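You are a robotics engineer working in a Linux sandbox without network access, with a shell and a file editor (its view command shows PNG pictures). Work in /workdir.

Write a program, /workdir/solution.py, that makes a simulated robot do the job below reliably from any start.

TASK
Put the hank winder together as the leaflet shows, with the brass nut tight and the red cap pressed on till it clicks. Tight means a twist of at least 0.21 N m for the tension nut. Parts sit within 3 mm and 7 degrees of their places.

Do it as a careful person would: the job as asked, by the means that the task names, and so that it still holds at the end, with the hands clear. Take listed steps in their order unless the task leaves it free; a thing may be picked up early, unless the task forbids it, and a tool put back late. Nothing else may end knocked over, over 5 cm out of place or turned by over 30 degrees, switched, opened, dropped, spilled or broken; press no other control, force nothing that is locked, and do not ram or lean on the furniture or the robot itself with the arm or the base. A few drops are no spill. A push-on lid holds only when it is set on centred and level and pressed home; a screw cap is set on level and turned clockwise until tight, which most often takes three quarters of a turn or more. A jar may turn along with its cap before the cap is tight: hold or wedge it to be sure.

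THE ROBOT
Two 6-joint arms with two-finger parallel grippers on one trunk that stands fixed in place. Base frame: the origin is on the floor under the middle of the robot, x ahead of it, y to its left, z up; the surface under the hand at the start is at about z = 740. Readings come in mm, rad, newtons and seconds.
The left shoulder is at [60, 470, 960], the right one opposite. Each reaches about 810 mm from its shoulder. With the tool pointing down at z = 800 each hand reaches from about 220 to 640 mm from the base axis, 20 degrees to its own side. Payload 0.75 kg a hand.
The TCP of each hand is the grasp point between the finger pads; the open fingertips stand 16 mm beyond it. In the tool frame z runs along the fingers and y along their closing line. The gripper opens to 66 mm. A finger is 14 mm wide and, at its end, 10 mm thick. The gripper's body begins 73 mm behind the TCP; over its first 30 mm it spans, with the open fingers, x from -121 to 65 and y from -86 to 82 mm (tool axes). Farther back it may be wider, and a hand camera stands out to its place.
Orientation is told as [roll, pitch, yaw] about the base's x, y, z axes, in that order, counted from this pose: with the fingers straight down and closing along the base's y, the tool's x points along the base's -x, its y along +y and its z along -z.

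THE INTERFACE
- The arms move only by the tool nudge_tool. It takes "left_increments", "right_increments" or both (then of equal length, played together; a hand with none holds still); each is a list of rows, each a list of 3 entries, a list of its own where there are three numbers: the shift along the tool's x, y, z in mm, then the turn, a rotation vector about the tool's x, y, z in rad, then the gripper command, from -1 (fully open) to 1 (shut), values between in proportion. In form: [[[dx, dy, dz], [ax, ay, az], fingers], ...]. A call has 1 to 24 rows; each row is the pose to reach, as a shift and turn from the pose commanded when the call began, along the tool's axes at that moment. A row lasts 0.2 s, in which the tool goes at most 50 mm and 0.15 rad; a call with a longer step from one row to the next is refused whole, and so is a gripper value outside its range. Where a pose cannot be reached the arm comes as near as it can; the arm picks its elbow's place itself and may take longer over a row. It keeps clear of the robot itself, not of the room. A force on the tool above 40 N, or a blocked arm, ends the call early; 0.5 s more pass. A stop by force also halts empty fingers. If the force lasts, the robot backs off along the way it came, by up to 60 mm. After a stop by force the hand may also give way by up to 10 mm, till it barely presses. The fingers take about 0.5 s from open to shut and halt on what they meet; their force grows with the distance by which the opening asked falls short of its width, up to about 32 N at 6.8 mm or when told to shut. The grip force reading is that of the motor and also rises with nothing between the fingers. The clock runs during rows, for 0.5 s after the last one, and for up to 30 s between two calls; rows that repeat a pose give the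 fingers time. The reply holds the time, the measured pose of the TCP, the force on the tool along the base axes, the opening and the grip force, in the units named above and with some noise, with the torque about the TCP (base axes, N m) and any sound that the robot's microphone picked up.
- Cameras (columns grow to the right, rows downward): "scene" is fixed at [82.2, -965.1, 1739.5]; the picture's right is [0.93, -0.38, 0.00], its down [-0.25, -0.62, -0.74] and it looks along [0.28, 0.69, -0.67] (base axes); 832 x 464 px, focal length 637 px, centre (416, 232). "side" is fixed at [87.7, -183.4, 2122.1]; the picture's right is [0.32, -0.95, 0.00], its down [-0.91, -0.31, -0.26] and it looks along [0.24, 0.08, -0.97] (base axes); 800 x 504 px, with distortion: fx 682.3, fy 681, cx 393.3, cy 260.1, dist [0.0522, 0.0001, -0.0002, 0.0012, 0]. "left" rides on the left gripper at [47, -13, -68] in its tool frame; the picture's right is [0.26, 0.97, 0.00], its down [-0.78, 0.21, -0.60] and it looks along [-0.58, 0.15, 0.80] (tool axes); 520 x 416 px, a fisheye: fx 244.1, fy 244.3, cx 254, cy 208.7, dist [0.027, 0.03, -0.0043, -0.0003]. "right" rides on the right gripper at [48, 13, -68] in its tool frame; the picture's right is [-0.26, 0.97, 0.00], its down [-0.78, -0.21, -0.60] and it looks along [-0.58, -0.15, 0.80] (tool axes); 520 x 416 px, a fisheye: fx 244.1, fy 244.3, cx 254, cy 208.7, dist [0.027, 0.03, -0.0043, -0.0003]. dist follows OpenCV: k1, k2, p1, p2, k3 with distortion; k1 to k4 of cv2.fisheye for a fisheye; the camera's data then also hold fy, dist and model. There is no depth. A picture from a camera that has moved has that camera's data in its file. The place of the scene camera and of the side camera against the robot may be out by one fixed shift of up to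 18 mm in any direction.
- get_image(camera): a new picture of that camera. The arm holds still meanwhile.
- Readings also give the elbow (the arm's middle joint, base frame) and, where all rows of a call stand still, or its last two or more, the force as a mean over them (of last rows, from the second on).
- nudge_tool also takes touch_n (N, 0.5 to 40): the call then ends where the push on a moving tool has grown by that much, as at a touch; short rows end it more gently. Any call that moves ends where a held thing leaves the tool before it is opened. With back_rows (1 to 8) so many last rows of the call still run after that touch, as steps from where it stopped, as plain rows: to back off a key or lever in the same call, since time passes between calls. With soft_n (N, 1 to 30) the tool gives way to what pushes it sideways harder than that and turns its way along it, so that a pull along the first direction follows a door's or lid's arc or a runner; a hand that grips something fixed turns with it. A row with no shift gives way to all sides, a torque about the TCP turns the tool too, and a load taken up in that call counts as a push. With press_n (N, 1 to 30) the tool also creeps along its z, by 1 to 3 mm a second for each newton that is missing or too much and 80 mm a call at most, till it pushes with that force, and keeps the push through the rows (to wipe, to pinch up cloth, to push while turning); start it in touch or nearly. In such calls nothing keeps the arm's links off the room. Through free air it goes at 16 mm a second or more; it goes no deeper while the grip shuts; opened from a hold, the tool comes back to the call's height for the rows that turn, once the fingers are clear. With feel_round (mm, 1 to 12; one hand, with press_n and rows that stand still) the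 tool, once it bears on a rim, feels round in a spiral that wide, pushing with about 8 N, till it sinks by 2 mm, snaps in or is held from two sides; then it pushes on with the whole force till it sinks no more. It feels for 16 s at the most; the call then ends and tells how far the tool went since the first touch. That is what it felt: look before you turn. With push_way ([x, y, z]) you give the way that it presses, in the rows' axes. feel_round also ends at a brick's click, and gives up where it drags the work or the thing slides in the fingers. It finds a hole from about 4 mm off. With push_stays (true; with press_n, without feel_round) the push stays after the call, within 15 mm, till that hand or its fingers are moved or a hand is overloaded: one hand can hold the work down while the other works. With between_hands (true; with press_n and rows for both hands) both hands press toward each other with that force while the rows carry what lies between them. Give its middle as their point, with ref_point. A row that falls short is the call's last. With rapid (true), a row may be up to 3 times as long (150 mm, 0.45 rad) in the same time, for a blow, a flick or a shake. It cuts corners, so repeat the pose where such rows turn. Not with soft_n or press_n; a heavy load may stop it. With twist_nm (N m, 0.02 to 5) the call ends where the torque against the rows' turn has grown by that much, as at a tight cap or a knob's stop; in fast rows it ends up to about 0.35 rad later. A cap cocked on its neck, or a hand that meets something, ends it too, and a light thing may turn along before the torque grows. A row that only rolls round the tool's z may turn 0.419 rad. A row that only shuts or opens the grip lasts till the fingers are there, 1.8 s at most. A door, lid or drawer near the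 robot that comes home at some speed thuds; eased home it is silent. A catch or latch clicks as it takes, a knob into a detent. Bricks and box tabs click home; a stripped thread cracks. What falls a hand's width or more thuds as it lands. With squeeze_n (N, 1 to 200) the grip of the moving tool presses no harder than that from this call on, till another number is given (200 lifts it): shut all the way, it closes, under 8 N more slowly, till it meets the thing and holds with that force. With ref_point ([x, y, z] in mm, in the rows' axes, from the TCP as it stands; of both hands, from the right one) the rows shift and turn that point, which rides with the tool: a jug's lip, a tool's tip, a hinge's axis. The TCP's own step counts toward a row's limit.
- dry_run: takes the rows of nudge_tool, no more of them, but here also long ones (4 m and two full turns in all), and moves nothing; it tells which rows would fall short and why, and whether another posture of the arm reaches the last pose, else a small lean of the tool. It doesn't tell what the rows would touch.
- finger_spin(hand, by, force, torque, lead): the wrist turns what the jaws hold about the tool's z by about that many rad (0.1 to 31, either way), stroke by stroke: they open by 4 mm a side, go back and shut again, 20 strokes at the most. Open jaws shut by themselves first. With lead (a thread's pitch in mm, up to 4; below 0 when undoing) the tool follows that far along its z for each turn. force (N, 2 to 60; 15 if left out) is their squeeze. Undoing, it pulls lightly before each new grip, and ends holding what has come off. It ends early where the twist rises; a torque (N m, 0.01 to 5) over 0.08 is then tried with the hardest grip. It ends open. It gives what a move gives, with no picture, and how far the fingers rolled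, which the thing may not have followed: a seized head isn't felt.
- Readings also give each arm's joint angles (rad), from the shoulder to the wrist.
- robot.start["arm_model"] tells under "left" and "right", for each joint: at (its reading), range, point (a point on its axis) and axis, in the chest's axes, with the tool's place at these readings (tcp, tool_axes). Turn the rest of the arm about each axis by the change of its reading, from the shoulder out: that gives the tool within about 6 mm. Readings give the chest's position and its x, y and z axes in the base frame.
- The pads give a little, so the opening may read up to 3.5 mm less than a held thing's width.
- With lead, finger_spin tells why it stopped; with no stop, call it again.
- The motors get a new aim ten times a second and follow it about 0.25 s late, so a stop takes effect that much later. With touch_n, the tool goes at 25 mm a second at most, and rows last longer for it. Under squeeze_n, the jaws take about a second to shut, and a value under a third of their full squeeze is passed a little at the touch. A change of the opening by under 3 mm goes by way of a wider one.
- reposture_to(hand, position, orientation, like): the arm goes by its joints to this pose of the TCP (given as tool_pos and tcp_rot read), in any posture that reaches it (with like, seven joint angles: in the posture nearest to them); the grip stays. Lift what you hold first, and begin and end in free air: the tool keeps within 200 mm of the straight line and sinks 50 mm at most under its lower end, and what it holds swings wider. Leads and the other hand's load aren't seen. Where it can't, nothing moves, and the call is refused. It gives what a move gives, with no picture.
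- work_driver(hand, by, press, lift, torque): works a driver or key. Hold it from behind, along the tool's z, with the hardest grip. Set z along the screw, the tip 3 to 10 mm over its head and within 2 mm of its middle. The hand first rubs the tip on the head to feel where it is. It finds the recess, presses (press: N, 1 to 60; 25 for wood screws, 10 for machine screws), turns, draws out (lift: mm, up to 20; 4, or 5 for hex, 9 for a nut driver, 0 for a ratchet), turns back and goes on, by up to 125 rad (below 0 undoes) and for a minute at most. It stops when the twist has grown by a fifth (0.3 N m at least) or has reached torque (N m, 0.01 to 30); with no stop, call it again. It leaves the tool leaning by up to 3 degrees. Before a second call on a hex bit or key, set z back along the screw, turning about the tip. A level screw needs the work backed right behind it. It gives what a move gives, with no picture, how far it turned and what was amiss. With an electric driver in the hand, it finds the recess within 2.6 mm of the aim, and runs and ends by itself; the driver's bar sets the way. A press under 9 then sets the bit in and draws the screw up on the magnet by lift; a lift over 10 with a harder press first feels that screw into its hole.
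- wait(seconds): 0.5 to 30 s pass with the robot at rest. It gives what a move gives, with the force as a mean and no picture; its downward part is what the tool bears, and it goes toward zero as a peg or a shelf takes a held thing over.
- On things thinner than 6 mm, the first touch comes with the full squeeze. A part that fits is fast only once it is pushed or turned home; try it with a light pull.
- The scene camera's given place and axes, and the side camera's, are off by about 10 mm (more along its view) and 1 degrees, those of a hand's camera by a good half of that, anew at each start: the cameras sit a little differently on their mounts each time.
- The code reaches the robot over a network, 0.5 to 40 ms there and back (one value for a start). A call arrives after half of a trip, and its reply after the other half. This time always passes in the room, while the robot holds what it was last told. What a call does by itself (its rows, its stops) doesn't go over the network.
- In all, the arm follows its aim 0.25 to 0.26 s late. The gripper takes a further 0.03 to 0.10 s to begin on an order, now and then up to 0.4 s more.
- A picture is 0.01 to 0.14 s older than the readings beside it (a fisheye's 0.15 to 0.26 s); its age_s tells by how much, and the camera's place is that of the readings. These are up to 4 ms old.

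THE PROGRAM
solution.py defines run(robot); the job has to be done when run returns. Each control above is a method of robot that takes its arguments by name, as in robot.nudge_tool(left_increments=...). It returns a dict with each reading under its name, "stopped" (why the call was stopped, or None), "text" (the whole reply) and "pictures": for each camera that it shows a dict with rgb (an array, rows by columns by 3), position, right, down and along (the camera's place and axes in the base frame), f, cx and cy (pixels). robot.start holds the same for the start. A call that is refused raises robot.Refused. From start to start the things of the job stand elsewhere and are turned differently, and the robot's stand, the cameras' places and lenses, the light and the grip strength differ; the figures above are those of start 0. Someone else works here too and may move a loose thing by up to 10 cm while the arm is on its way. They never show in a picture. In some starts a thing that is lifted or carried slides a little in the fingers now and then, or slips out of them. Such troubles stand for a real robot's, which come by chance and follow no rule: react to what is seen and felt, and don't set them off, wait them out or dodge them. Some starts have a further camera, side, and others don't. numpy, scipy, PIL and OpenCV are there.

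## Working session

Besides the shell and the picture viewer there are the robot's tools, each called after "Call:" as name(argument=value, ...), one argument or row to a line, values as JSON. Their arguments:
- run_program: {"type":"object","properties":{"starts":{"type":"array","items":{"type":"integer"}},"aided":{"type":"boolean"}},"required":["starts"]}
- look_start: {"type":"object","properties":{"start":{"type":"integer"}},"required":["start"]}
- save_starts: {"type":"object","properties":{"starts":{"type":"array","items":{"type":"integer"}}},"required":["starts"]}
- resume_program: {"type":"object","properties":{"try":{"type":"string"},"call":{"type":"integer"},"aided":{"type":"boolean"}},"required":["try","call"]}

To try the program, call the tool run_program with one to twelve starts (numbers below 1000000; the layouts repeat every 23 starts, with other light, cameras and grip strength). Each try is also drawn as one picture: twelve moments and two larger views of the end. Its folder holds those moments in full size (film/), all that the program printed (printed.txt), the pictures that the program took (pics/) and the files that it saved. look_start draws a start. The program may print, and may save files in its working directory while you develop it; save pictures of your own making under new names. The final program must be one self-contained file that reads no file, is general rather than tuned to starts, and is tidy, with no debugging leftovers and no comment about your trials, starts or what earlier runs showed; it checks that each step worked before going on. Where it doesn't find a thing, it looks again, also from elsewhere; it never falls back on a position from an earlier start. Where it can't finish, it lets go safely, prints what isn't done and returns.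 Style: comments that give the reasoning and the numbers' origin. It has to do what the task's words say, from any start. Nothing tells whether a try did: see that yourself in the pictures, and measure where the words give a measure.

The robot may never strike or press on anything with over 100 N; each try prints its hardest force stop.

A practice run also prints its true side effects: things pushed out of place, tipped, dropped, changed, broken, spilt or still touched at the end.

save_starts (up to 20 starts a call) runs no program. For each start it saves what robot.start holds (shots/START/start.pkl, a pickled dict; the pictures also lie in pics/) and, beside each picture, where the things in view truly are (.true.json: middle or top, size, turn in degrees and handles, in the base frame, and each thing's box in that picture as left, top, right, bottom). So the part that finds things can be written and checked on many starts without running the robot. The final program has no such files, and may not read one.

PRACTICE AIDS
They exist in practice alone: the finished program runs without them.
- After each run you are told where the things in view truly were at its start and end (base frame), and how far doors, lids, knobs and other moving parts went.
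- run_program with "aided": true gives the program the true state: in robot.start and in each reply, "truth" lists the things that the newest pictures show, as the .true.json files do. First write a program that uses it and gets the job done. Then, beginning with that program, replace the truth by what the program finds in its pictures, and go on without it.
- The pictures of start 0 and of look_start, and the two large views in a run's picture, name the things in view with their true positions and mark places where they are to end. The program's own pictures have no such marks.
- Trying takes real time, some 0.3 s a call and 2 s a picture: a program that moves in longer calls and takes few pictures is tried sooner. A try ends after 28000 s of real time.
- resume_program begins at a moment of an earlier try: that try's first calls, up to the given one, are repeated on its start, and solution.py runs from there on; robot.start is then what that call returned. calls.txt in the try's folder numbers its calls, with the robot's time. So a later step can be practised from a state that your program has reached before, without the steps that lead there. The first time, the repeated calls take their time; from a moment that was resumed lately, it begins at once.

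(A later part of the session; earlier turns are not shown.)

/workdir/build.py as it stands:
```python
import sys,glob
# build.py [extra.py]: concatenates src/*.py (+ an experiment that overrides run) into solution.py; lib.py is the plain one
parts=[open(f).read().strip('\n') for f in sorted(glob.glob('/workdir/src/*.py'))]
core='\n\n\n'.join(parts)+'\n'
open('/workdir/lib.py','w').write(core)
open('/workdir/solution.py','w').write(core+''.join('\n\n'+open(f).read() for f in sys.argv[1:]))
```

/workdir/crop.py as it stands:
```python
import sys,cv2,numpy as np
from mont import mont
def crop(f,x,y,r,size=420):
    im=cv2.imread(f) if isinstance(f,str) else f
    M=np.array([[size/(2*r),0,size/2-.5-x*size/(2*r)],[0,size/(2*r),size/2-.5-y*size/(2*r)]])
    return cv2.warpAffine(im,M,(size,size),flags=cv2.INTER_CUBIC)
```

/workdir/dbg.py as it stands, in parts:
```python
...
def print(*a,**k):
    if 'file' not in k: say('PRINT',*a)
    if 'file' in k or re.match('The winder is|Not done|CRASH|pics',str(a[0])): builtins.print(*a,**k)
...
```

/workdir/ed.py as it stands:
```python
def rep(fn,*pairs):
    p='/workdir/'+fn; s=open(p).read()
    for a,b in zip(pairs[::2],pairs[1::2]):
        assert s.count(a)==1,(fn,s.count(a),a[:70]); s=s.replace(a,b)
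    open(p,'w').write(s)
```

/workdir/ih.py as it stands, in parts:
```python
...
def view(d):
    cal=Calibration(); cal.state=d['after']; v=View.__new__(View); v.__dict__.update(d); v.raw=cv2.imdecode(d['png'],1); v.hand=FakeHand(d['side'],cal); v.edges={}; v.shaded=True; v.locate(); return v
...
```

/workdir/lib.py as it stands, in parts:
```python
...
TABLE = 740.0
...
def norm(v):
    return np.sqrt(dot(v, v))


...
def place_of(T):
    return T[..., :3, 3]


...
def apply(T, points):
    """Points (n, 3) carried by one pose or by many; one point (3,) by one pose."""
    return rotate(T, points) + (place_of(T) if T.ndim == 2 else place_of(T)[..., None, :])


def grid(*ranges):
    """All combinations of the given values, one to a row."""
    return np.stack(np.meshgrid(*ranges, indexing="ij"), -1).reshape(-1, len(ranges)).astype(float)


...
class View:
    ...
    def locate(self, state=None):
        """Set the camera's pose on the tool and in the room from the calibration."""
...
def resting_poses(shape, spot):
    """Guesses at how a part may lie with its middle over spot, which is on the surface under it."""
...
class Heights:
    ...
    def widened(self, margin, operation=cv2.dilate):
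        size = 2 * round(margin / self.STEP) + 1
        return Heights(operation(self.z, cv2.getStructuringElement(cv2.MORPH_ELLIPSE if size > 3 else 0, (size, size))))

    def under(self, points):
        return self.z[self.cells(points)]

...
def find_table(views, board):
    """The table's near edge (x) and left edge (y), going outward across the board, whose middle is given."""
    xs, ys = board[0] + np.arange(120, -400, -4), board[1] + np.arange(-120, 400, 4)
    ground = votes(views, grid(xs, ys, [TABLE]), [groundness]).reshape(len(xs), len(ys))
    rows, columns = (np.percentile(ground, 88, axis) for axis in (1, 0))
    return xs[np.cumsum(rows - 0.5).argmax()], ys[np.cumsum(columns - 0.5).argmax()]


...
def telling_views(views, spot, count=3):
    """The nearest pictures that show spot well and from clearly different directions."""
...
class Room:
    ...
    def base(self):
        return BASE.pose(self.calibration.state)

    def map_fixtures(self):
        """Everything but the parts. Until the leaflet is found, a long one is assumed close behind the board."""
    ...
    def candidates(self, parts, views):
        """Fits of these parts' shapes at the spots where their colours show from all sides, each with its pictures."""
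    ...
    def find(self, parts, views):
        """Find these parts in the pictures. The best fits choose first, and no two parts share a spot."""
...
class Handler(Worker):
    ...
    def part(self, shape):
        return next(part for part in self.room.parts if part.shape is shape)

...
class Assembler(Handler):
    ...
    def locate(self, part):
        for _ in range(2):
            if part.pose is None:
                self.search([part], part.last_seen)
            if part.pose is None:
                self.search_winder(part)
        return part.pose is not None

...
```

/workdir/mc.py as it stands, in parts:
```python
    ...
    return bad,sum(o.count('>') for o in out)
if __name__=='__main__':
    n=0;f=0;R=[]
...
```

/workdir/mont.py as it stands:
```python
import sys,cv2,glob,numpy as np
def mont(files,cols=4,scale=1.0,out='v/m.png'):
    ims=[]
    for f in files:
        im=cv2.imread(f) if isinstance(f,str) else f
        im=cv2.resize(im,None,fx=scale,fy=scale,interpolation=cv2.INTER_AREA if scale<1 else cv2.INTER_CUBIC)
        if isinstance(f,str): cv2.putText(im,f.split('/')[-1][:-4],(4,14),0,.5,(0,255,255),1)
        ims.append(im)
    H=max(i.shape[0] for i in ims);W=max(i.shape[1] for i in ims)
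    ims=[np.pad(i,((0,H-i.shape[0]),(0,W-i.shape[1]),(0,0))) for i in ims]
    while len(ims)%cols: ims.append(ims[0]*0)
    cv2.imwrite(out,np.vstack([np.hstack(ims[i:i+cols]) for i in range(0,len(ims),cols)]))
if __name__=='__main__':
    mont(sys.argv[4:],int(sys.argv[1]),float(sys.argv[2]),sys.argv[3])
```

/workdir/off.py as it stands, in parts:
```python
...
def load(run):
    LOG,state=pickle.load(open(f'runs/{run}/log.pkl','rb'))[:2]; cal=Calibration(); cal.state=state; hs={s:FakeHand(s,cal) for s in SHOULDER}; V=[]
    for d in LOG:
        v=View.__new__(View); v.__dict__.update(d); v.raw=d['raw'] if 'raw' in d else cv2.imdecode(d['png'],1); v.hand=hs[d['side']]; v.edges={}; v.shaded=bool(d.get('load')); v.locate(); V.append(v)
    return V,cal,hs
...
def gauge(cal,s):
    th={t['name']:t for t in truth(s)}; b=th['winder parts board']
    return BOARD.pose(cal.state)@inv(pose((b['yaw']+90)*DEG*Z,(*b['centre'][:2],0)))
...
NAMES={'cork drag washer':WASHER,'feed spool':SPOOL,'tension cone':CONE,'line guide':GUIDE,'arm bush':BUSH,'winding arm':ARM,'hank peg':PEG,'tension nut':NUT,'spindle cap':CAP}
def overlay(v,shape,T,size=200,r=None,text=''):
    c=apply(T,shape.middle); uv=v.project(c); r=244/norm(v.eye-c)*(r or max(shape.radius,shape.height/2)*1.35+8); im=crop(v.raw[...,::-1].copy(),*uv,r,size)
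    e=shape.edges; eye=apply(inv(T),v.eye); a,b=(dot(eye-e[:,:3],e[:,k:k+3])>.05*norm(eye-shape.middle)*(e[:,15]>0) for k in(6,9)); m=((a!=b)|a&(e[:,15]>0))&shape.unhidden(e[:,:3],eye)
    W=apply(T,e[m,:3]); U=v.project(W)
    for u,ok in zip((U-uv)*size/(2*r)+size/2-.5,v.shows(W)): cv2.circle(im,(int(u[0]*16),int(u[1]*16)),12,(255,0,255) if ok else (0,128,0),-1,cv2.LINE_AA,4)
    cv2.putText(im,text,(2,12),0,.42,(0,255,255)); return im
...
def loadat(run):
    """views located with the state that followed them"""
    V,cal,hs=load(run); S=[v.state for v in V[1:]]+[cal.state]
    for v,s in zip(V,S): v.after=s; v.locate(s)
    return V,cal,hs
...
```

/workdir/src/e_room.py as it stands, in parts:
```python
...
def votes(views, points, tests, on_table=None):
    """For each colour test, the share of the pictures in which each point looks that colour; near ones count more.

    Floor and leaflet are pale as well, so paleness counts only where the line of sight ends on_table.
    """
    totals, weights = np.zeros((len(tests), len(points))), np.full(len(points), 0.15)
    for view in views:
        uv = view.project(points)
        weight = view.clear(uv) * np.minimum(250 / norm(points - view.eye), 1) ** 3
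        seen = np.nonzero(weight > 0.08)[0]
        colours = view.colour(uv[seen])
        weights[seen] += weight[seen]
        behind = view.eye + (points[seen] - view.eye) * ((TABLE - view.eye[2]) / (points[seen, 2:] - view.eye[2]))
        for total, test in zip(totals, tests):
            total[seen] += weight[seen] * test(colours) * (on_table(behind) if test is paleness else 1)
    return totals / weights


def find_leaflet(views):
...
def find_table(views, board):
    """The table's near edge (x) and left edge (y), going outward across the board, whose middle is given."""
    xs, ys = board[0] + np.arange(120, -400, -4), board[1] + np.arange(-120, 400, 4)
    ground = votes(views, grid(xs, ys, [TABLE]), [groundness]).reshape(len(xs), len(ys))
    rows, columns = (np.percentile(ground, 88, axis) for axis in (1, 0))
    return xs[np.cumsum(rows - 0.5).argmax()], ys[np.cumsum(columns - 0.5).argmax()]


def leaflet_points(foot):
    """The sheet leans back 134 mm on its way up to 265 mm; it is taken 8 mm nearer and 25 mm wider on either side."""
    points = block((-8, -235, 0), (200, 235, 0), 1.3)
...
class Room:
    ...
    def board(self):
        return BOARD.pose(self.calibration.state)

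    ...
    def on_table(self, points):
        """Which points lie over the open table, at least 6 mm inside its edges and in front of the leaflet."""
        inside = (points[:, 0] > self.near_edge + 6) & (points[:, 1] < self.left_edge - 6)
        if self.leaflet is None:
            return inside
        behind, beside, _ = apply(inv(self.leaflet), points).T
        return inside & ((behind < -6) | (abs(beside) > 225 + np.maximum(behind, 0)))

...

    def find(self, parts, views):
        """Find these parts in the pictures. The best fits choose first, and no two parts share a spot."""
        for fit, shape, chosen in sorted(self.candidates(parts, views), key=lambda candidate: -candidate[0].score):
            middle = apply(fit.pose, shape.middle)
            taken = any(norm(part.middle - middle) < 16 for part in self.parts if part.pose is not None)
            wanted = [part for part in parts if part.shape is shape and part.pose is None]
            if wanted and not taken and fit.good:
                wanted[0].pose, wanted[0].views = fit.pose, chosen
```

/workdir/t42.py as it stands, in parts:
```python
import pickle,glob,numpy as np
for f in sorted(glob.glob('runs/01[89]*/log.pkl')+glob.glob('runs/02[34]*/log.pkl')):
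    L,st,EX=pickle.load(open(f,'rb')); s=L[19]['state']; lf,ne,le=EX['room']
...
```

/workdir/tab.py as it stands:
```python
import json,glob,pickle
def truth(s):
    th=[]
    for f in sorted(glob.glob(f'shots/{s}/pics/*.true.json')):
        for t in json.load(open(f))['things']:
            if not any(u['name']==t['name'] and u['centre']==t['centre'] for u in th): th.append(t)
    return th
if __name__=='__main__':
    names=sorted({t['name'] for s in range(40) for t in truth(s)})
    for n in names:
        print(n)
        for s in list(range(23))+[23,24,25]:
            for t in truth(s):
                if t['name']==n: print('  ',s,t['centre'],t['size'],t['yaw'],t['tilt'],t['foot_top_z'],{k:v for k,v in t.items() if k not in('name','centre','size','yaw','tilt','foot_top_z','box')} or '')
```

View /workdir/v/a.png

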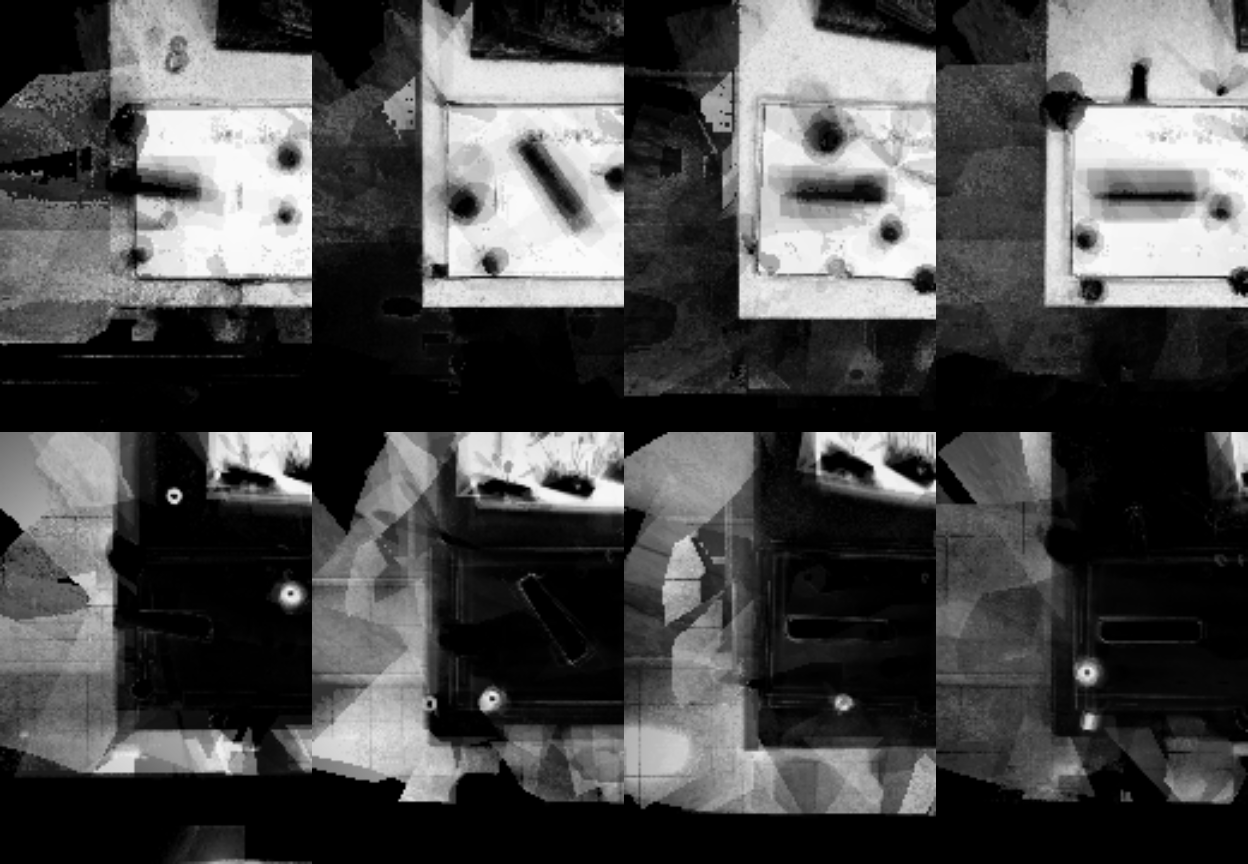

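```bash
cd /workdir; cat > reg2.py <<'E'
from off import *
import glob,time,os
RUNS=[f.split('/')[1] for f in sorted(glob.glob('runs/01[89]*/log.pkl')+glob.glob('runs/02[3-9]*/log.pkl')+glob.glob('runs/03*/log.pkl'))]
def truths(s):
    out=[]
    for t in truth(s%23):
        sh=NAMES.get(t['name'])
        if sh: out.append((sh,np.array(t['centre'],float),t['tilt']))
    return out
def setup(run,n=19):
    V,cal,hs=loadat(run); cal.state=V[n].state; W=V[:n]
    for v in W: v.locate(); v.shaded=False
    room=Room(cal); room.leaflet=pickle.load(open(f'runs/{run}/log.pkl','rb'))[2]['room'][0]
    room.near_edge,room.left_edge=find_table(W,place_of(room.board)); room.map_fixtures()
    return V,W,cal,room
if __name__=='__main__':
  R=[]; k=int(sys.argv[1])
  for run in RUNS[k::2]:
    s=int(run.split('start')[1]); V,W,cal,room=setup(run); G=gauge(cal,s%23); T=[(sh,apply(G,c),t) for sh,c,t in truths(s)]
    C=list(room.candidates(room.parts,W))
    for fit,sh,ch in C:
        m=apply(fit.pose,sh.middle); d=[(norm(m-c),t) for h,c,t in T if h is sh]; d=min(d) if d else (999,0)
        o=min(norm(m-c) for h,c,t in T if h is not sh)
        R.append((run,sh.name,d[0],d[1],o,fit.score,fit.quality,fit.edges,m))
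    room.candidates=lambda *a:C; room.find(room.parts,W)
    bad=[sh.name for sh,c,t in T if not any(p.shape is sh and p.pose is not None and norm(p.middle-c)<12 for p in room.parts)]
    print(run,round(room.near_edge-room.base[0,3]),round(room.left_edge-room.base[1,3]),bad,flush=True)
  pickle.dump(R,open(f'v/reg{k}.pkl','wb'))
E
(python reg2.py 0 > v/r0.txt 2>&1 &  python reg2.py 1 > v/r1.txt 2>&1; wait); cat v/r0.txt v/r1.txt | grep -v '\[\]'
cat > reg3.py <<'E'
import pickle,numpy as np
np.set_printoptions(precision=2,suppress=True,linewidth=170)
R=sum((pickle.load(open(f'v/reg{k}.pkl','rb')) for k in (0,1)),[])
for name in dict.fromkeys(r[1] for r in R):
    T=[r for r in R if r[1]==name and r[2]<12]; F=[r for r in R if r[1]==name and r[2]>=12 and r[6]>0.25 and r[5]>0]
    print(name,len(T),'true score',np.percentile([r[5] for r in T],[0,5,50]),'q',np.percentile([r[6] for r in T],[0,5,50]),'edges',np.percentile([r[7] for r in T],[0,5,50]))
    print('   weakest',[(r[0][4:],round(r[2]),r[3],round(r[5]),round(r[6],2),round(r[7])) for r in sorted(T,key=lambda r:r[6])[:4]])
    print('   false',len(F),[(round(r[2]),round(r[4]),round(r[5]),round(r[6],2),round(r[7])) for r in sorted(F,key=lambda r:-r[6])[:9]])
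E
python reg3.py | sed 's/np.float[0-9]*(\([^)]*\))/\1/g'
```

```text
018_start21 -177 571 ['peg']
018_start36 -176 572 ['peg']
019_start11 -179 572 ['bush']
023_start44 -177 572 ['peg']
019_start21 -177 571 ['peg']
019_start24 -177 571 ['line guide']
024_start57 -179 572 ['bush']
024_start63 -175 648 ['bush']
cork washer 48 true score [60.14 61.71 77.2 ] q [0.41 0.45 0.58] edges [112.03 119.29 137.82]
   weakest [('start11', 0, 0, 61, 0.41, 147), ('start11', 0, 0, 60, 0.42, 140), ('start33', 1, 0, 64, 0.45, 141), ('start57', 1, 0, 64, 0.46, 138)]
   false 3 [(384, 15, 4, 0.33, 67), (385, 16, 5, 0.3, 55), (327, 17, 5, 0.26, 83)]
spool 50 true score [-22.62  65.21 174.39] q [0.17 0.41 0.66] edges [180.63 229.27 284.52]
   weakest [('start54', 7, 0, -23, 0.17, 271), ('start22', 7, 15, 40, 0.32, 276), ('start22', 7, 15, 48, 0.34, 272), ('start65', 2, 0, 87, 0.49, 263)]
   false 1 [(27, 155, 8, 0.26, 310)]
cone 48 true score [56.41 60.55 88.27] q [0.49 0.51 0.66] edges [ 90.29  96.09 110.89]
   weakest [('start29', 0, 0, 60, 0.49, 109), ('start20', 1, 0, 56, 0.5, 95), ('start31', 0, 0, 58, 0.51, 104), ('start47', 0, 0, 66, 0.51, 103)]
   false 27 [(340, 4, 23, 0.38, 89), (320, 7, 22, 0.37, 112), (330, 5, 10, 0.35, 114), (332, 4, 16, 0.35, 106), (147, 9, 15, 0.34, 70), (152, 9, 4, 0.3, 49), (84, 3, 14, 0.3, 99), (278, 9, 22, 0.29, 108), (84, 3, 19, 0.29, 122)]
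nut 51 true score [23.34 47.62 90.78] q [0.39 0.6  0.75] edges [ 84.08  87.12 124.69]
   weakest [('start61', 6, 0, 32, 0.39, 89), ('start61', 7, 0, 23, 0.44, 84), ('start32', 1, 90, 40, 0.55, 85), ('start55', 1, 90, 56, 0.64, 84)]
   false 16 [(163, 12, 11, 0.37, 85), (138, 17, 13, 0.35, 56), (138, 16, 12, 0.34, 69), (254, 15, 15, 0.33, 68), (158, 17, 10, 0.32, 73), (207, 9, 18, 0.32, 104), (21, 83, 4, 0.31, 81), (253, 18, 8, 0.3, 58), (14, 129, 10, 0.29, 95)]
line guide 47 true score [30.44 32.6  42.67] q [0.41 0.45 0.53] edges [21.59 23.82 36.19]
   weakest [('start21', 7, 0, 30, 0.41, 22), ('start20', 7, 0, 31, 0.43, 37), ('start18', 7, 0, 32, 0.44, 22), ('start45', 7, 0, 42, 0.46, 30)]
   false 30 [(375, 6, 11, 0.4, 36), (314, 18, 5, 0.35, 34), (213, 13, 7, 0.34, 45), (288, 9, 8, 0.32, 70), (123, 13, 5, 0.32, 34), (213, 13, 4, 0.31, 31), (245, 20, 8, 0.3, 41), (402, 12, 8, 0.3, 34), (306, 10, 7, 0.29, 50)]
bush 45 true score [20.46 28.66 55.33] q [0.4  0.51 0.68] edges [14.49 16.37 80.97]
   weakest [('start51', 1, 90, 35, 0.4, 17), ('start26', 0, 90, 20, 0.49, 17), ('start24', 1, 90, 35, 0.51, 14), ('start49', 1, 90, 26, 0.52, 16)]
   false 61 [(200, 4, 15, 0.61, 14), (104, 4, 20, 0.6, 15), (203, 5, 32, 0.57, 82), (124, 5, 35, 0.57, 85), (176, 2, 16, 0.57, 20), (203, 6, 33, 0.56, 77), (343, 7, 31, 0.54, 81), (318, 5, 31, 0.53, 81), (211, 6, 27, 0.51, 79)]
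winding arm 50 true score [109.07 161.76 217.95] q [0.47 0.7  0.76] edges [138.97 189.6  261.73]
   weakest [('start69', 4, 15, 109, 0.47, 248), ('start20', 3, 5, 174, 0.68, 264), ('start64', 0, 0, 211, 0.69, 291), ('start53', 1, 0, 180, 0.71, 261)]
   false 3 [(335, 171, 7, 0.43, 132), (27, 129, 52, 0.42, 174), (18, 119, 56, 0.37, 222)]
red cap 61 true score [-4.43 11.43 60.06] q [0.14 0.3  0.73] edges [38.42 49.34 60.37]
   weakest [('start18', 7, 0, -3, 0.14, 64), ('start18', 11, 0, -4, 0.17, 85), ('start22', 6, 0, 6, 0.2, 45), ('start22', 4, 0, 11, 0.3, 53)]
   false 0 []
peg 92 true score [10.13 44.72 62.06] q [0.3  0.48 0.58] edges [ 79.74  84.04 104.24]
   weakest [('start59', 8, 0, 10, 0.3, 116), ('start63', 1, 0, 48, 0.44, 91), ('start54', 2, 0, 42, 0.46, 95), ('start21', 1, 0, 51, 0.47, 111)]
   false 1 [(324, 5, 6, 0.26, 116)]
```

```bash
cd /workdir; cat > t44.py <<'E'
from reg2 import *
R=sum((pickle.load(open(f'v/reg{k}.pkl','rb')) for k in (0,1)),[])
print([(r[0][4:],r[1],round(r[2]),round(r[4]),round(r[5]),round(float(r[6]),2),round(r[7])) for r in R if r[2]>=12 and r[4]>15 and r[6]>0.28 and r[5]>0])
ims=[]
for run,name in (('018_start21','peg'),('023_start44','peg'),('018_start36','peg'),('019_start24','line guide'),('019_start11','bush')):
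    s=int(run.split('start')[1]); V,W,cal,room=setup(run); G=gauge(cal,s%23)
    for sh,c,t in truths(s):
        c=apply(G,c)
        if sh.name==name and not any(r[0]==run and r[1]==name and norm(r[8]-c)<12 for r in R):
            ch=telling_views(W,c); fit=room.fit(sh,ch,resting_poses(sh,np.r_[c[:2],room.fixtures.widened(6,cv2.erode).under(c[None])[0]]))
            print(run,c,t,'fit',apply(fit.pose,sh.middle),fit.score,fit.quality,[(r[8].round(),round(r[5])) for r in R if r[0]==run and r[1]==name])
            row=[overlay(v,sh,fit.pose,200,60,run) for v in telling_views(W,c,5)]; ims.append(np.hstack(row+[0*row[0]]*(5-len(row))))
cv2.imwrite('v/a.png',np.vstack(ims))
E
python t44.py
```

```text
[('start19', 'winding arm', 27, 129, 52, 0.42, 174), ('start21', 'bush', 194, 19, 3, 0.45, 9), ('start22', 'nut', 138, 16, 12, 0.34, 69), ('start46', 'nut', 158, 17, 10, 0.32, 73), ('start46', 'winding arm', 18, 119, 56, 0.37, 222), ('start47', 'winding arm', 335, 171, 7, 0.43, 132), ('start59', 'bush', 135, 23, 1, 0.5, 6), ('start18', 'nut', 14, 129, 10, 0.29, 95), ('start18', 'bush', 169, 27, 7, 0.41, 16), ('start20', 'bush', 203, 27, 5, 0.3, 37), ('start22', 'cork washer', 385, 16, 5, 0.3, 55), ('start22', 'nut', 138, 17, 13, 0.35, 56), ('start22', 'bush', 67, 22, 3, 0.31, 17), ('start35', 'line guide', 198, 20, 5, 0.29, 43), ('start35', 'bush', 185, 26, 8, 0.3, 19), ('start21', 'line guide', 314, 18, 5, 0.35, 34), ('start21', 'bush', 192, 20, 4, 0.33, 12), ('start27', 'bush', 166, 26, 3, 0.29, 29), ('start31', 'nut', 253, 18, 8, 0.3, 58), ('start37', 'line guide', 244, 15, 13, 0.29, 34), ('start37', 'bush', 300, 30, 2, 0.31, 9), ('start48', 'bush', 321, 24, 4, 0.29, 8), ('start60', 'nut', 254, 15, 15, 0.33, 68), ('start60', 'line guide', 245, 20, 8, 0.3, 41), ('start63',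 'nut', 21, 83, 4, 0.31, 81)]
018_start21 [382.21 -73.   782.  ] 0 fit [382.09 -73.05 782.6 ] 61.74419162342071 0.4969842005436866 [(array([394., -41., 765.]), -2), (array([ 380., -117.,  774.]), 53)]
023_start44 [382.11 -73.68 782.  ] 0 fit [382.51 -73.64 782.62] 67.06953712941078 0.5379035548710344 [(array([396., -31., 763.]), 0), (array([ 380., -117.,  774.]), 46)]
018_start36 [651.07 167.12 773.  ] 0 fit [651.36 166.66 773.57] 71.93602037551535 0.6931423807342686 [(array([474., 252., 775.]), -11), (array([656., 147., 771.]), -4), (array([646., 116., 774.]), 71), (array([700., 136., 768.]), -15)]
019_start24 [560.15 -31.48 782.  ] 0 fit [560.29 -31.69 774.98] 52.651384826858404 0.5942212467749769 [(array([342., 183., 767.]), 7), (array([548., -35., 777.]), 4), (array([343., 144., 773.]), -17)]
019_start11 [340.56 199.84 754.  ] 0 fit [340.35 199.93 754.05] 54.134338321792626 0.605074441056989 [(array([348.,  96., 754.]), 20), (array([342.,  71., 770.]), 5), (array([ 765., -383.,  760.]), 7)]
```

View /workdir/v/a.png

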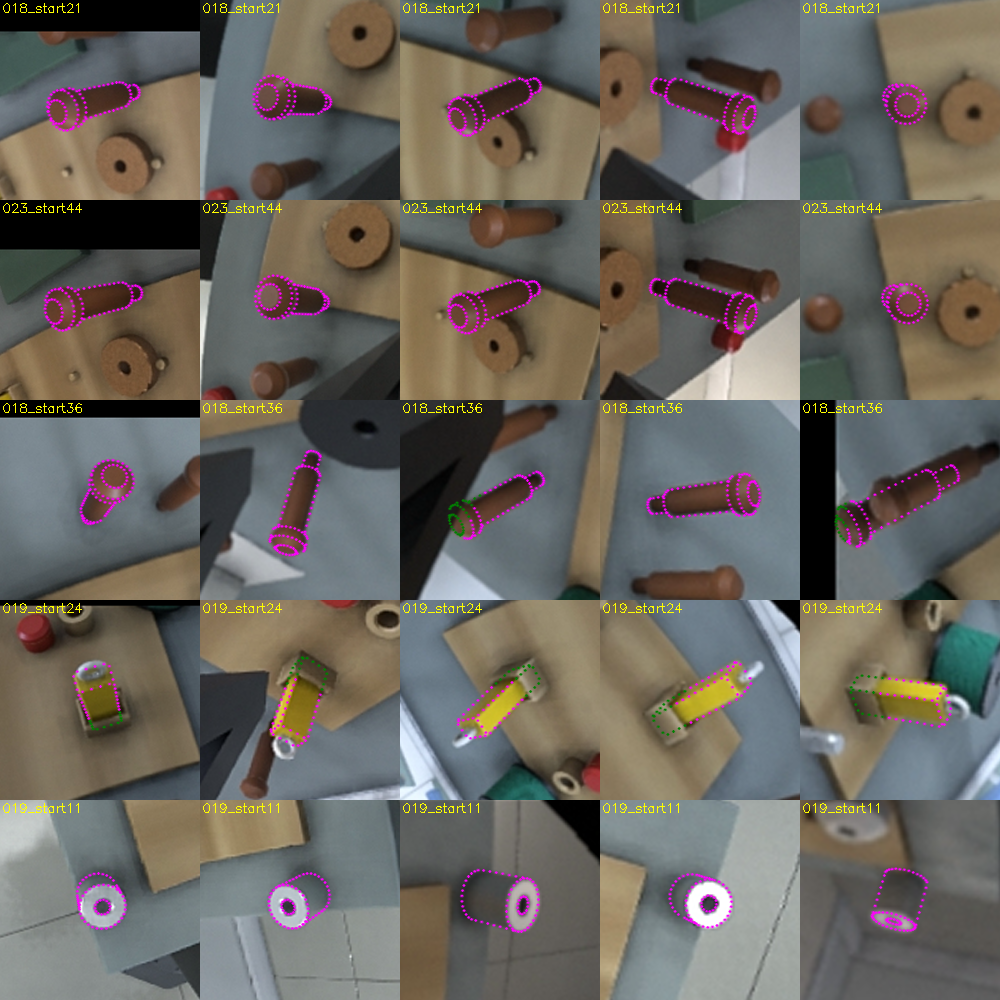

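```bash
cd /workdir; cp -r src bak/src_024; cat ed.py; cat > t.py <<'E'
from ed import rep
rep('src/e_room.py','''    Floor and leaflet are pale as well, so paleness counts only where the line of sight ends on_table.
    """
    totals, weights = np.zeros((len(tests), len(points))), np.full(len(points), 0.15)
''','''    Floor and leaflet are pale as well, so a picture has a say on paleness only if its line of sight ends on_table.
    """
    totals, weights = np.zeros((len(tests), len(points))), np.full((len(tests), len(points)), 0.15)
''','''        weights[seen] += weight[seen]
        behind = view.eye + (points[seen] - view.eye) * ((TABLE - view.eye[2]) / (points[seen, 2:] - view.eye[2]))
        for total, test in zip(totals, tests):
            total[seen] += weight[seen] * test(colours) * (on_table(behind) if test is paleness else 1)
''','''        behind = view.eye + (points[seen] - view.eye) * ((TABLE - view.eye[2]) / (points[seen, 2:] - view.eye[2]))
        for k, test in enumerate(tests):
            say = weight[seen] * (on_table(behind) if test is paleness else 1)
            totals[k, seen] += say * test(colours)
            weights[k, seen] += say
''','''    """The table's near edge (x) and left edge (y), going outward across the board, whose middle is given."""
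    xs, ys = board[0] + np.arange(120, -400, -4), board[1] + np.arange(-120, 400, 4)
    ground = votes(views, grid(xs, ys, [TABLE]), [groundness]).reshape(len(xs), len(ys))
    rows, columns = (np.percentile(ground, 88, axis) for axis in (1, 0))
    return xs[np.cumsum(rows - 0.5).argmax()], ys[np.cumsum(columns - 0.5).argmax()]
''','''    """The table's near edge (x) and left edge (y), going outward across the board, whose middle is given.

    In some lights the floor looks much like the table, so an edge is where the likeness drops most within 24 mm.
    """
    xs, ys = board[0] + np.arange(120, -400, -4), board[1] + np.arange(-120, 400, 4)
    ground = votes(views, grid(xs, ys, [TABLE]), [groundness]).reshape(len(xs), len(ys))
    drops = (np.convolve(np.percentile(ground, 88, axis) ** 2, [-1] * 6 + [1] * 6, "valid") for axis in (1, 0))
    return [values[drop.argmax() + 5] for values, drop in zip((xs, ys), drops)]
''','''    def find(self, parts, views):
        """Find these parts in the pictures. The best fits choose first, and no two parts share a spot."""
        for fit, shape, chosen in sorted(self.candidates(parts, views), key=lambda candidate: -candidate[0].score):
            middle = apply(fit.pose, shape.middle)
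            taken = any(norm(part.middle - middle) < 16 for part in self.parts if part.pose is not None)
            wanted = [part for part in parts if part.shape is shape and part.pose is None]
            if wanted and not taken and fit.good:
                wanted[0].pose, wanted[0].views = fit.pose, chosen''','''    def find(self, parts, views, least=17):
        """Find those of the parts that are missing. Gives the spots that look only a little like one, best first.

        The best fits choose first, and no two parts share a spot. A true fit scores 20 or more, a false one under 15.
        """
        parts, hints = [part for part in parts if part.pose is None], []
        for fit, shape, chosen in sorted(self.candidates(parts, views) if parts else [], key=lambda one: -one[0].score):
            middle = apply(fit.pose, shape.middle)
            wanted = [part for part in parts if part.shape is shape and part.pose is None]
            if wanted and all(norm(part.middle - middle) > 16 for part in self.parts if part.pose is not None):
                if fit.good and fit.score > least:
                    wanted[0].pose, wanted[0].views = fit.pose, chosen
                else:
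                    hints.append(middle)
        # The parts that are found no longer draw the search away from their neighbours.
        return hints if all(part.pose is None for part in parts) else self.find(parts, views, least)''')
rep('reg2.py',"room.candidates=lambda *a:C; room.find(room.parts,W)","c0=room.candidates; room.candidates=lambda P,W:C if len(P)==10 else c0(P,W); room.find(room.parts,W)",
"if not any(p.shape is sh and p.pose is not None and norm(p.middle-c)<12 for p in room.parts)]","if not any(p.shape is sh and p.pose is not None and norm(p.middle-c)<12 for p in room.parts)]+['NONE' for p in room.parts if p.pose is None]")
E
python t.py; python build.py dbg.py; (python reg2.py 0 > v/r0.txt 2>&1 &  python reg2.py 1 > v/r1.txt 2>&1; wait); cat v/r0.txt v/r1.txt | grep -v '\[\]'; cat v/r0.txt v/r1.txt | awk '{printf "%s/%s ",$2,$3}'
```

```text
def rep(fn,*pairs):
    p='/workdir/'+fn; s=open(p).read()
    for a,b in zip(pairs[::2],pairs[1::2]):
        assert s.count(a)==1,(fn,s.count(a),a[:70]); s=s.replace(a,b)
    open(p,'w').write(s)
019_start24 -177 571 ['line guide', 'NONE']
-179/572 -176/570 -177/571 -177/572 -176/571 -176/572 -179/572 -174/572 -176/570 -177/572 -180/572 -180/569 -177/572 -177/572 -176/570 -176/572 -175/572 -180/570 -178/572 -180/572 -176/572 -179/574 -181/572 -175/571 -180/572 -176/571 -174/572 -173/572 -180/574 -179/572 -177/571 -177/571 -179/572 -179/572 -179/572 -180/572 -174/571 -177/571 -178/571 -180/572 -179/569 -180/572 -179/571 -179/572 -156/571 -175/520 -176/569 -177/572 
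```

```bash
cd /workdir; cat > t45.py <<'E'
from reg2 import *
if not os.path.exists('v/ground.pkl'):
    out=[]
    for run in RUNS:
        V,W,cal,room=setup(run); board=place_of(room.board)
        xs, ys = board[0] + np.arange(320, -400, -4), board[1] + np.arange(-120, 400, 4)
        out.append((run,xs-room.base[0,3],ys-room.base[1,3],votes(W, grid(xs, ys, [TABLE]), [groundness]).reshape(len(xs), len(ys))))
    pickle.dump(out,open('v/ground.pkl','wb'))
out=pickle.load(open('v/ground.pkl','rb'))
for name,f in dict(
  cum65=lambda p:np.cumsum(p-.65).argmax(),cum6=lambda p:np.cumsum(p-.6).argmax(),
  step=lambda p:np.convolve(p,[-1]*6+[1]*6,'valid').argmax()+5,
  clip=lambda p:np.convolve(np.minimum(p,.8),[-1]*6+[1]*6,'valid').argmax()+5,
  clip2=lambda p:np.convolve(np.clip(p,.3,.8),[-1]*6+[1]*6,'valid').argmax()+5,
  half=lambda p:np.cumsum(p-(np.median(p[-45:-15])+.9)/2).argmax()).items():
  for x0 in (50,20):
    bad=[]
    for run,xs,ys,g in out:
        a,b=xs[x0:][f(np.percentile(g[x0:],88,1))],ys[f(np.percentile(g[x0:],88,0))]
        if abs(a+178)>7 or abs(b-572)>7: bad.append((run,round(a),round(b)))
    print(name,x0,bad)
for run,xs,ys,g in out:
    if run in('024_start61','024_start63'): print(np.percentile(g[50:],88,1)[55:85],np.percentile(g[50:],88,0)[55:85])
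E
python t45.py
```

```text
cum65 50 [('024_start61', -156, 571), ('024_start63', -175, 528)]
cum65 20 [('024_start61', -156, 571), ('024_start63', -175, 528)]
cum6 50 [('024_start61', -156, 571), ('024_start63', -175, 528)]
cum6 20 [('024_start61', -156, 571)]
step 50 [('024_start63', -175, 520)]
step 20 [('024_start63', -175, 520)]
clip 50 [('023_start48', -177, 599), ('024_start63', -175, 524)]
clip 20 [('024_start47', -178, 588), ('024_start63', -175, 528)]
clip2 50 [('024_start63', -175, 524)]
clip2 20 [('024_start63', -175, 528)]
half 50 [('024_start63', -179, 524)]
half 20 [('023_start48', -177, 579), ('024_start63', -179, 528)]
[0.98 0.98 0.98 0.98 0.98 0.98 0.98 0.98 0.98 0.98 0.74 0.47 0.54 0.6  0.62 0.62 0.01 0.   0.   0.   0.   0.   0.   0.   0.   0.   0.   0.   0.01 0.  ] [0.94 0.93 0.92 0.93 0.94 0.94 0.94 0.94 0.94 0.94 0.94 0.94 0.94 0.94 0.94 0.94 0.93 0.77 0.67 0.75 0.81 0.74 0.76 0.82 0.86 0.86 0.87 0.8  0.31 0.24]
[0.98 0.98 0.98 0.98 0.97 0.97 0.97 0.97 0.97 0.97 0.67 0.6  0.63 0.74 0.78 0.79 0.81 0.83 0.82 0.82 0.81 0.81 0.49 0.34 0.35 0.35 0.36 0.35 0.36 0.34] [0.97 0.94 0.94 0.91 0.91 0.91 0.91 0.9  0.9  0.93 0.93 0.88 0.88 0.84 0.83 0.8  0.71 0.69 0.39 0.47 0.51 0.5  0.56 0.61 0.56 0.59 0.59 0.6  0.62 0.55]
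```

```bash
cd /workdir; cat > t46.py <<'E'
from reg2 import *
def one(run):
    s=int(run.split('start')[1]); V,W,cal,room=setup(run); G=gauge(cal,s%23); T=[(sh,apply(G,c),t) for sh,c,t in truths(s)]
    bx,by=room.base[:2,3]; res={}
    xs, ys = np.arange(bx-178 - 40, 780, 3), np.arange(by - 230, by+572+100, 3)
    spots = grid(xs, ys, [TABLE]); spots[:, 2] = room.fixtures.widened(6, cv2.erode).under(spots); free=spots[:,2]<760
    for name,le in (('ok',572),('near',525),('far',670),('none',None)):
        room.near_edge,room.left_edge=bx-178,by+(le or 0)
        res[name]=np.array([votes(W,spots+h*Z,[paleness],room.on_table if le else lambda p:1)[0].reshape(len(xs),-1) for h in (9,18,28)]).astype(np.float16)
    return run,xs,ys,free.reshape(len(xs),-1),[(sh.name,c,t) for sh,c,t in T],res
k=int(sys.argv[1]); pickle.dump([one(r) for r in RUNS[k::2]],open(f'v/pale{k}.pkl','wb'))
E
(python t46.py 0 & python t46.py 1; wait); cat > t47.py <<'E'
import pickle,numpy as np,cv2
np.set_printoptions(precision=2,suppress=True,linewidth=170)
R=sum((pickle.load(open(f'v/pale{k}.pkl','rb')) for k in (0,1)),[])
for hat in (0,13,17):
  for name in ('ok','near','far','none'):
    out=[]
    for run,xs,ys,free,T,res in R:
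        L=res[name].astype(np.float32)
        if hat: L=[cv2.morphologyEx(l,cv2.MORPH_TOPHAT,cv2.getStructuringElement(cv2.MORPH_ELLIPSE,(hat,hat))) for l in L]
        S=np.max([cv2.GaussianBlur(l*free,(0,0),13/6) for l in L],0)
        d=lambda c:np.hypot(xs[:,None]-c[0],ys[None]-c[1])
        c=[c for n,c,t in T if n=='bush'][0]; cone=[c for n,c,t in T if n=='cone'][0]; true=S[d(c)<9].max()
        S=S*(d(cone)>32)*(d(c)>24); rank=0
        while S.max()>true and rank<20:
            i,j=np.unravel_index(S.argmax(),S.shape); S[d((xs[i],ys[j]))<23]=0; rank+=1
        out.append((true,rank,run))
    print(hat,name,'true',np.percentile([o[0] for o in out],[0,10,50]),'ranks',[(o[2][9:],o[1]) for o in out if o[1]])
E
python t47.py
```

```text
0 ok true [0.25 0.47 0.56] ranks [('57', 4)]
0 near true [0.   0.   0.56] ranks [('11', 20), ('23', 20), ('11', 20), ('46', 20), ('57', 20), ('69', 20)]
0 far true [0.38 0.51 0.57] ranks [('11', 6), ('19', 20), ('21', 4), ('23', 1), ('32', 20), ('36', 20), ('11', 3), ('22', 1), ('26', 19), ('28', 20), ('30', 20), ('33', 20), ('44', 20), ('46', 13), ('49', 20), ('51', 19), ('55', 20), ('58', 9), ('47', 5), ('53', 20), ('59', 16), ('64', 20), ('66', 20), ('18', 20), ('20', 20), ('22', 1), ('25', 20), ('35', 20), ('40', 7), ('21', 4), ('24', 13), ('27', 2), ('29', 7), ('31', 20), ('37', 20), ('45', 14), ('48', 20), ('50', 2), ('54', 20), ('56', 20), ('60', 20), ('52', 20), ('57', 20), ('61', 20), ('63', 20), ('65', 20), ('69', 9)]
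0 none true [0.38 0.51 0.57] ranks [('11', 20), ('19', 20), ('21', 20), ('23', 15), ('32', 20), ('36', 20), ('11', 20), ('22', 16), ('26', 20), ('28', 20), ('30', 20), ('33', 20), ('44', 20), ('46', 20), ('49', 20), ('51', 20), ('55', 20), ('58', 20), ('47', 20), ('53', 20), ('59', 20), ('62', 20), ('64', 20), ('66', 20), ('18', 20), ('20', 20), ('22', 15), ('25', 20), ('35', 20), ('40', 20), ('21', 20), ('24', 20), ('27', 20), ('29', 20), ('31', 20), ('37', 20), ('45', 20), ('48', 20), ('50', 20), ('54', 20), ('56', 20), ('60', 20), ('52', 20), ('57', 20), ('61', 20), ('63', 20), ('65', 20), ('69', 20)]
13 ok true [0.25 0.47 0.55] ranks [('57', 4)]
13 near true [0.   0.   0.55] ranks [('11', 20), ('23', 20), ('11', 20), ('46', 20), ('57', 20), ('69', 20)]
13 far true [0.31 0.48 0.55] ranks [('19', 1), ('48', 4), ('57', 8)]
13 none true [0.31 0.47 0.55] ranks [('11', 15), ('19', 12), ('21', 11), ('23', 9), ('32', 7), ('36', 6), ('11', 14), ('22', 6), ('26', 11), ('28', 2), ('30', 11), ('33', 7), ('44', 9), ('46', 14), ('49', 12), ('51', 9), ('55', 9), ('58', 11), ('47', 14), ('53', 8), ('59', 8), ('62', 11), ('64', 12), ('66', 11), ('18', 17), ('20', 8), ('22', 6), ('25', 13), ('35', 12), ('40', 20), ('21', 11), ('24', 10), ('27', 12), ('29', 4), ('31', 10), ('37', 17), ('45', 8), ('48', 14), ('50', 13), ('54', 12), ('56', 9), ('60', 11), ('52', 10), ('57', 20), ('61', 8), ('63', 15), ('65', 16), ('69', 15)]
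17 ok true [0.25 0.47 0.55] ranks [('57', 4)]
17 near true [0.   0.   0.55] ranks [('11', 20), ('23', 20), ('11', 20), ('46', 20), ('57', 20), ('69', 20)]
17 far true [0.31 0.48 0.55] ranks [('19', 1), ('18', 1), ('48', 4), ('50', 1), ('57', 11), ('65', 1)]
17 none true [0.31 0.47 0.55] ranks [('11', 16), ('19', 18), ('21', 15), ('23', 16), ('32', 10), ('36', 8), ('11', 15), ('22', 9), ('26', 12), ('28', 10), ('30', 18), ('33', 11), ('44', 12), ('46', 15), ('49', 12), ('51', 12), ('55', 11), ('58', 12), ('47', 15), ('53', 17), ('59', 10), ('62', 13), ('64', 19), ('66', 11), ('18', 20), ('20', 10), ('22', 8), ('25', 19), ('35', 15), ('40', 20), ('21', 14), ('24', 12), ('27', 14), ('29', 11), ('31', 15), ('37', 20), ('45', 10), ('48', 14), ('50', 19), ('54', 16), ('56', 12), ('60', 16), ('52', 13), ('57', 20), ('61', 11), ('63', 19), ('65', 20), ('69', 18)]
```

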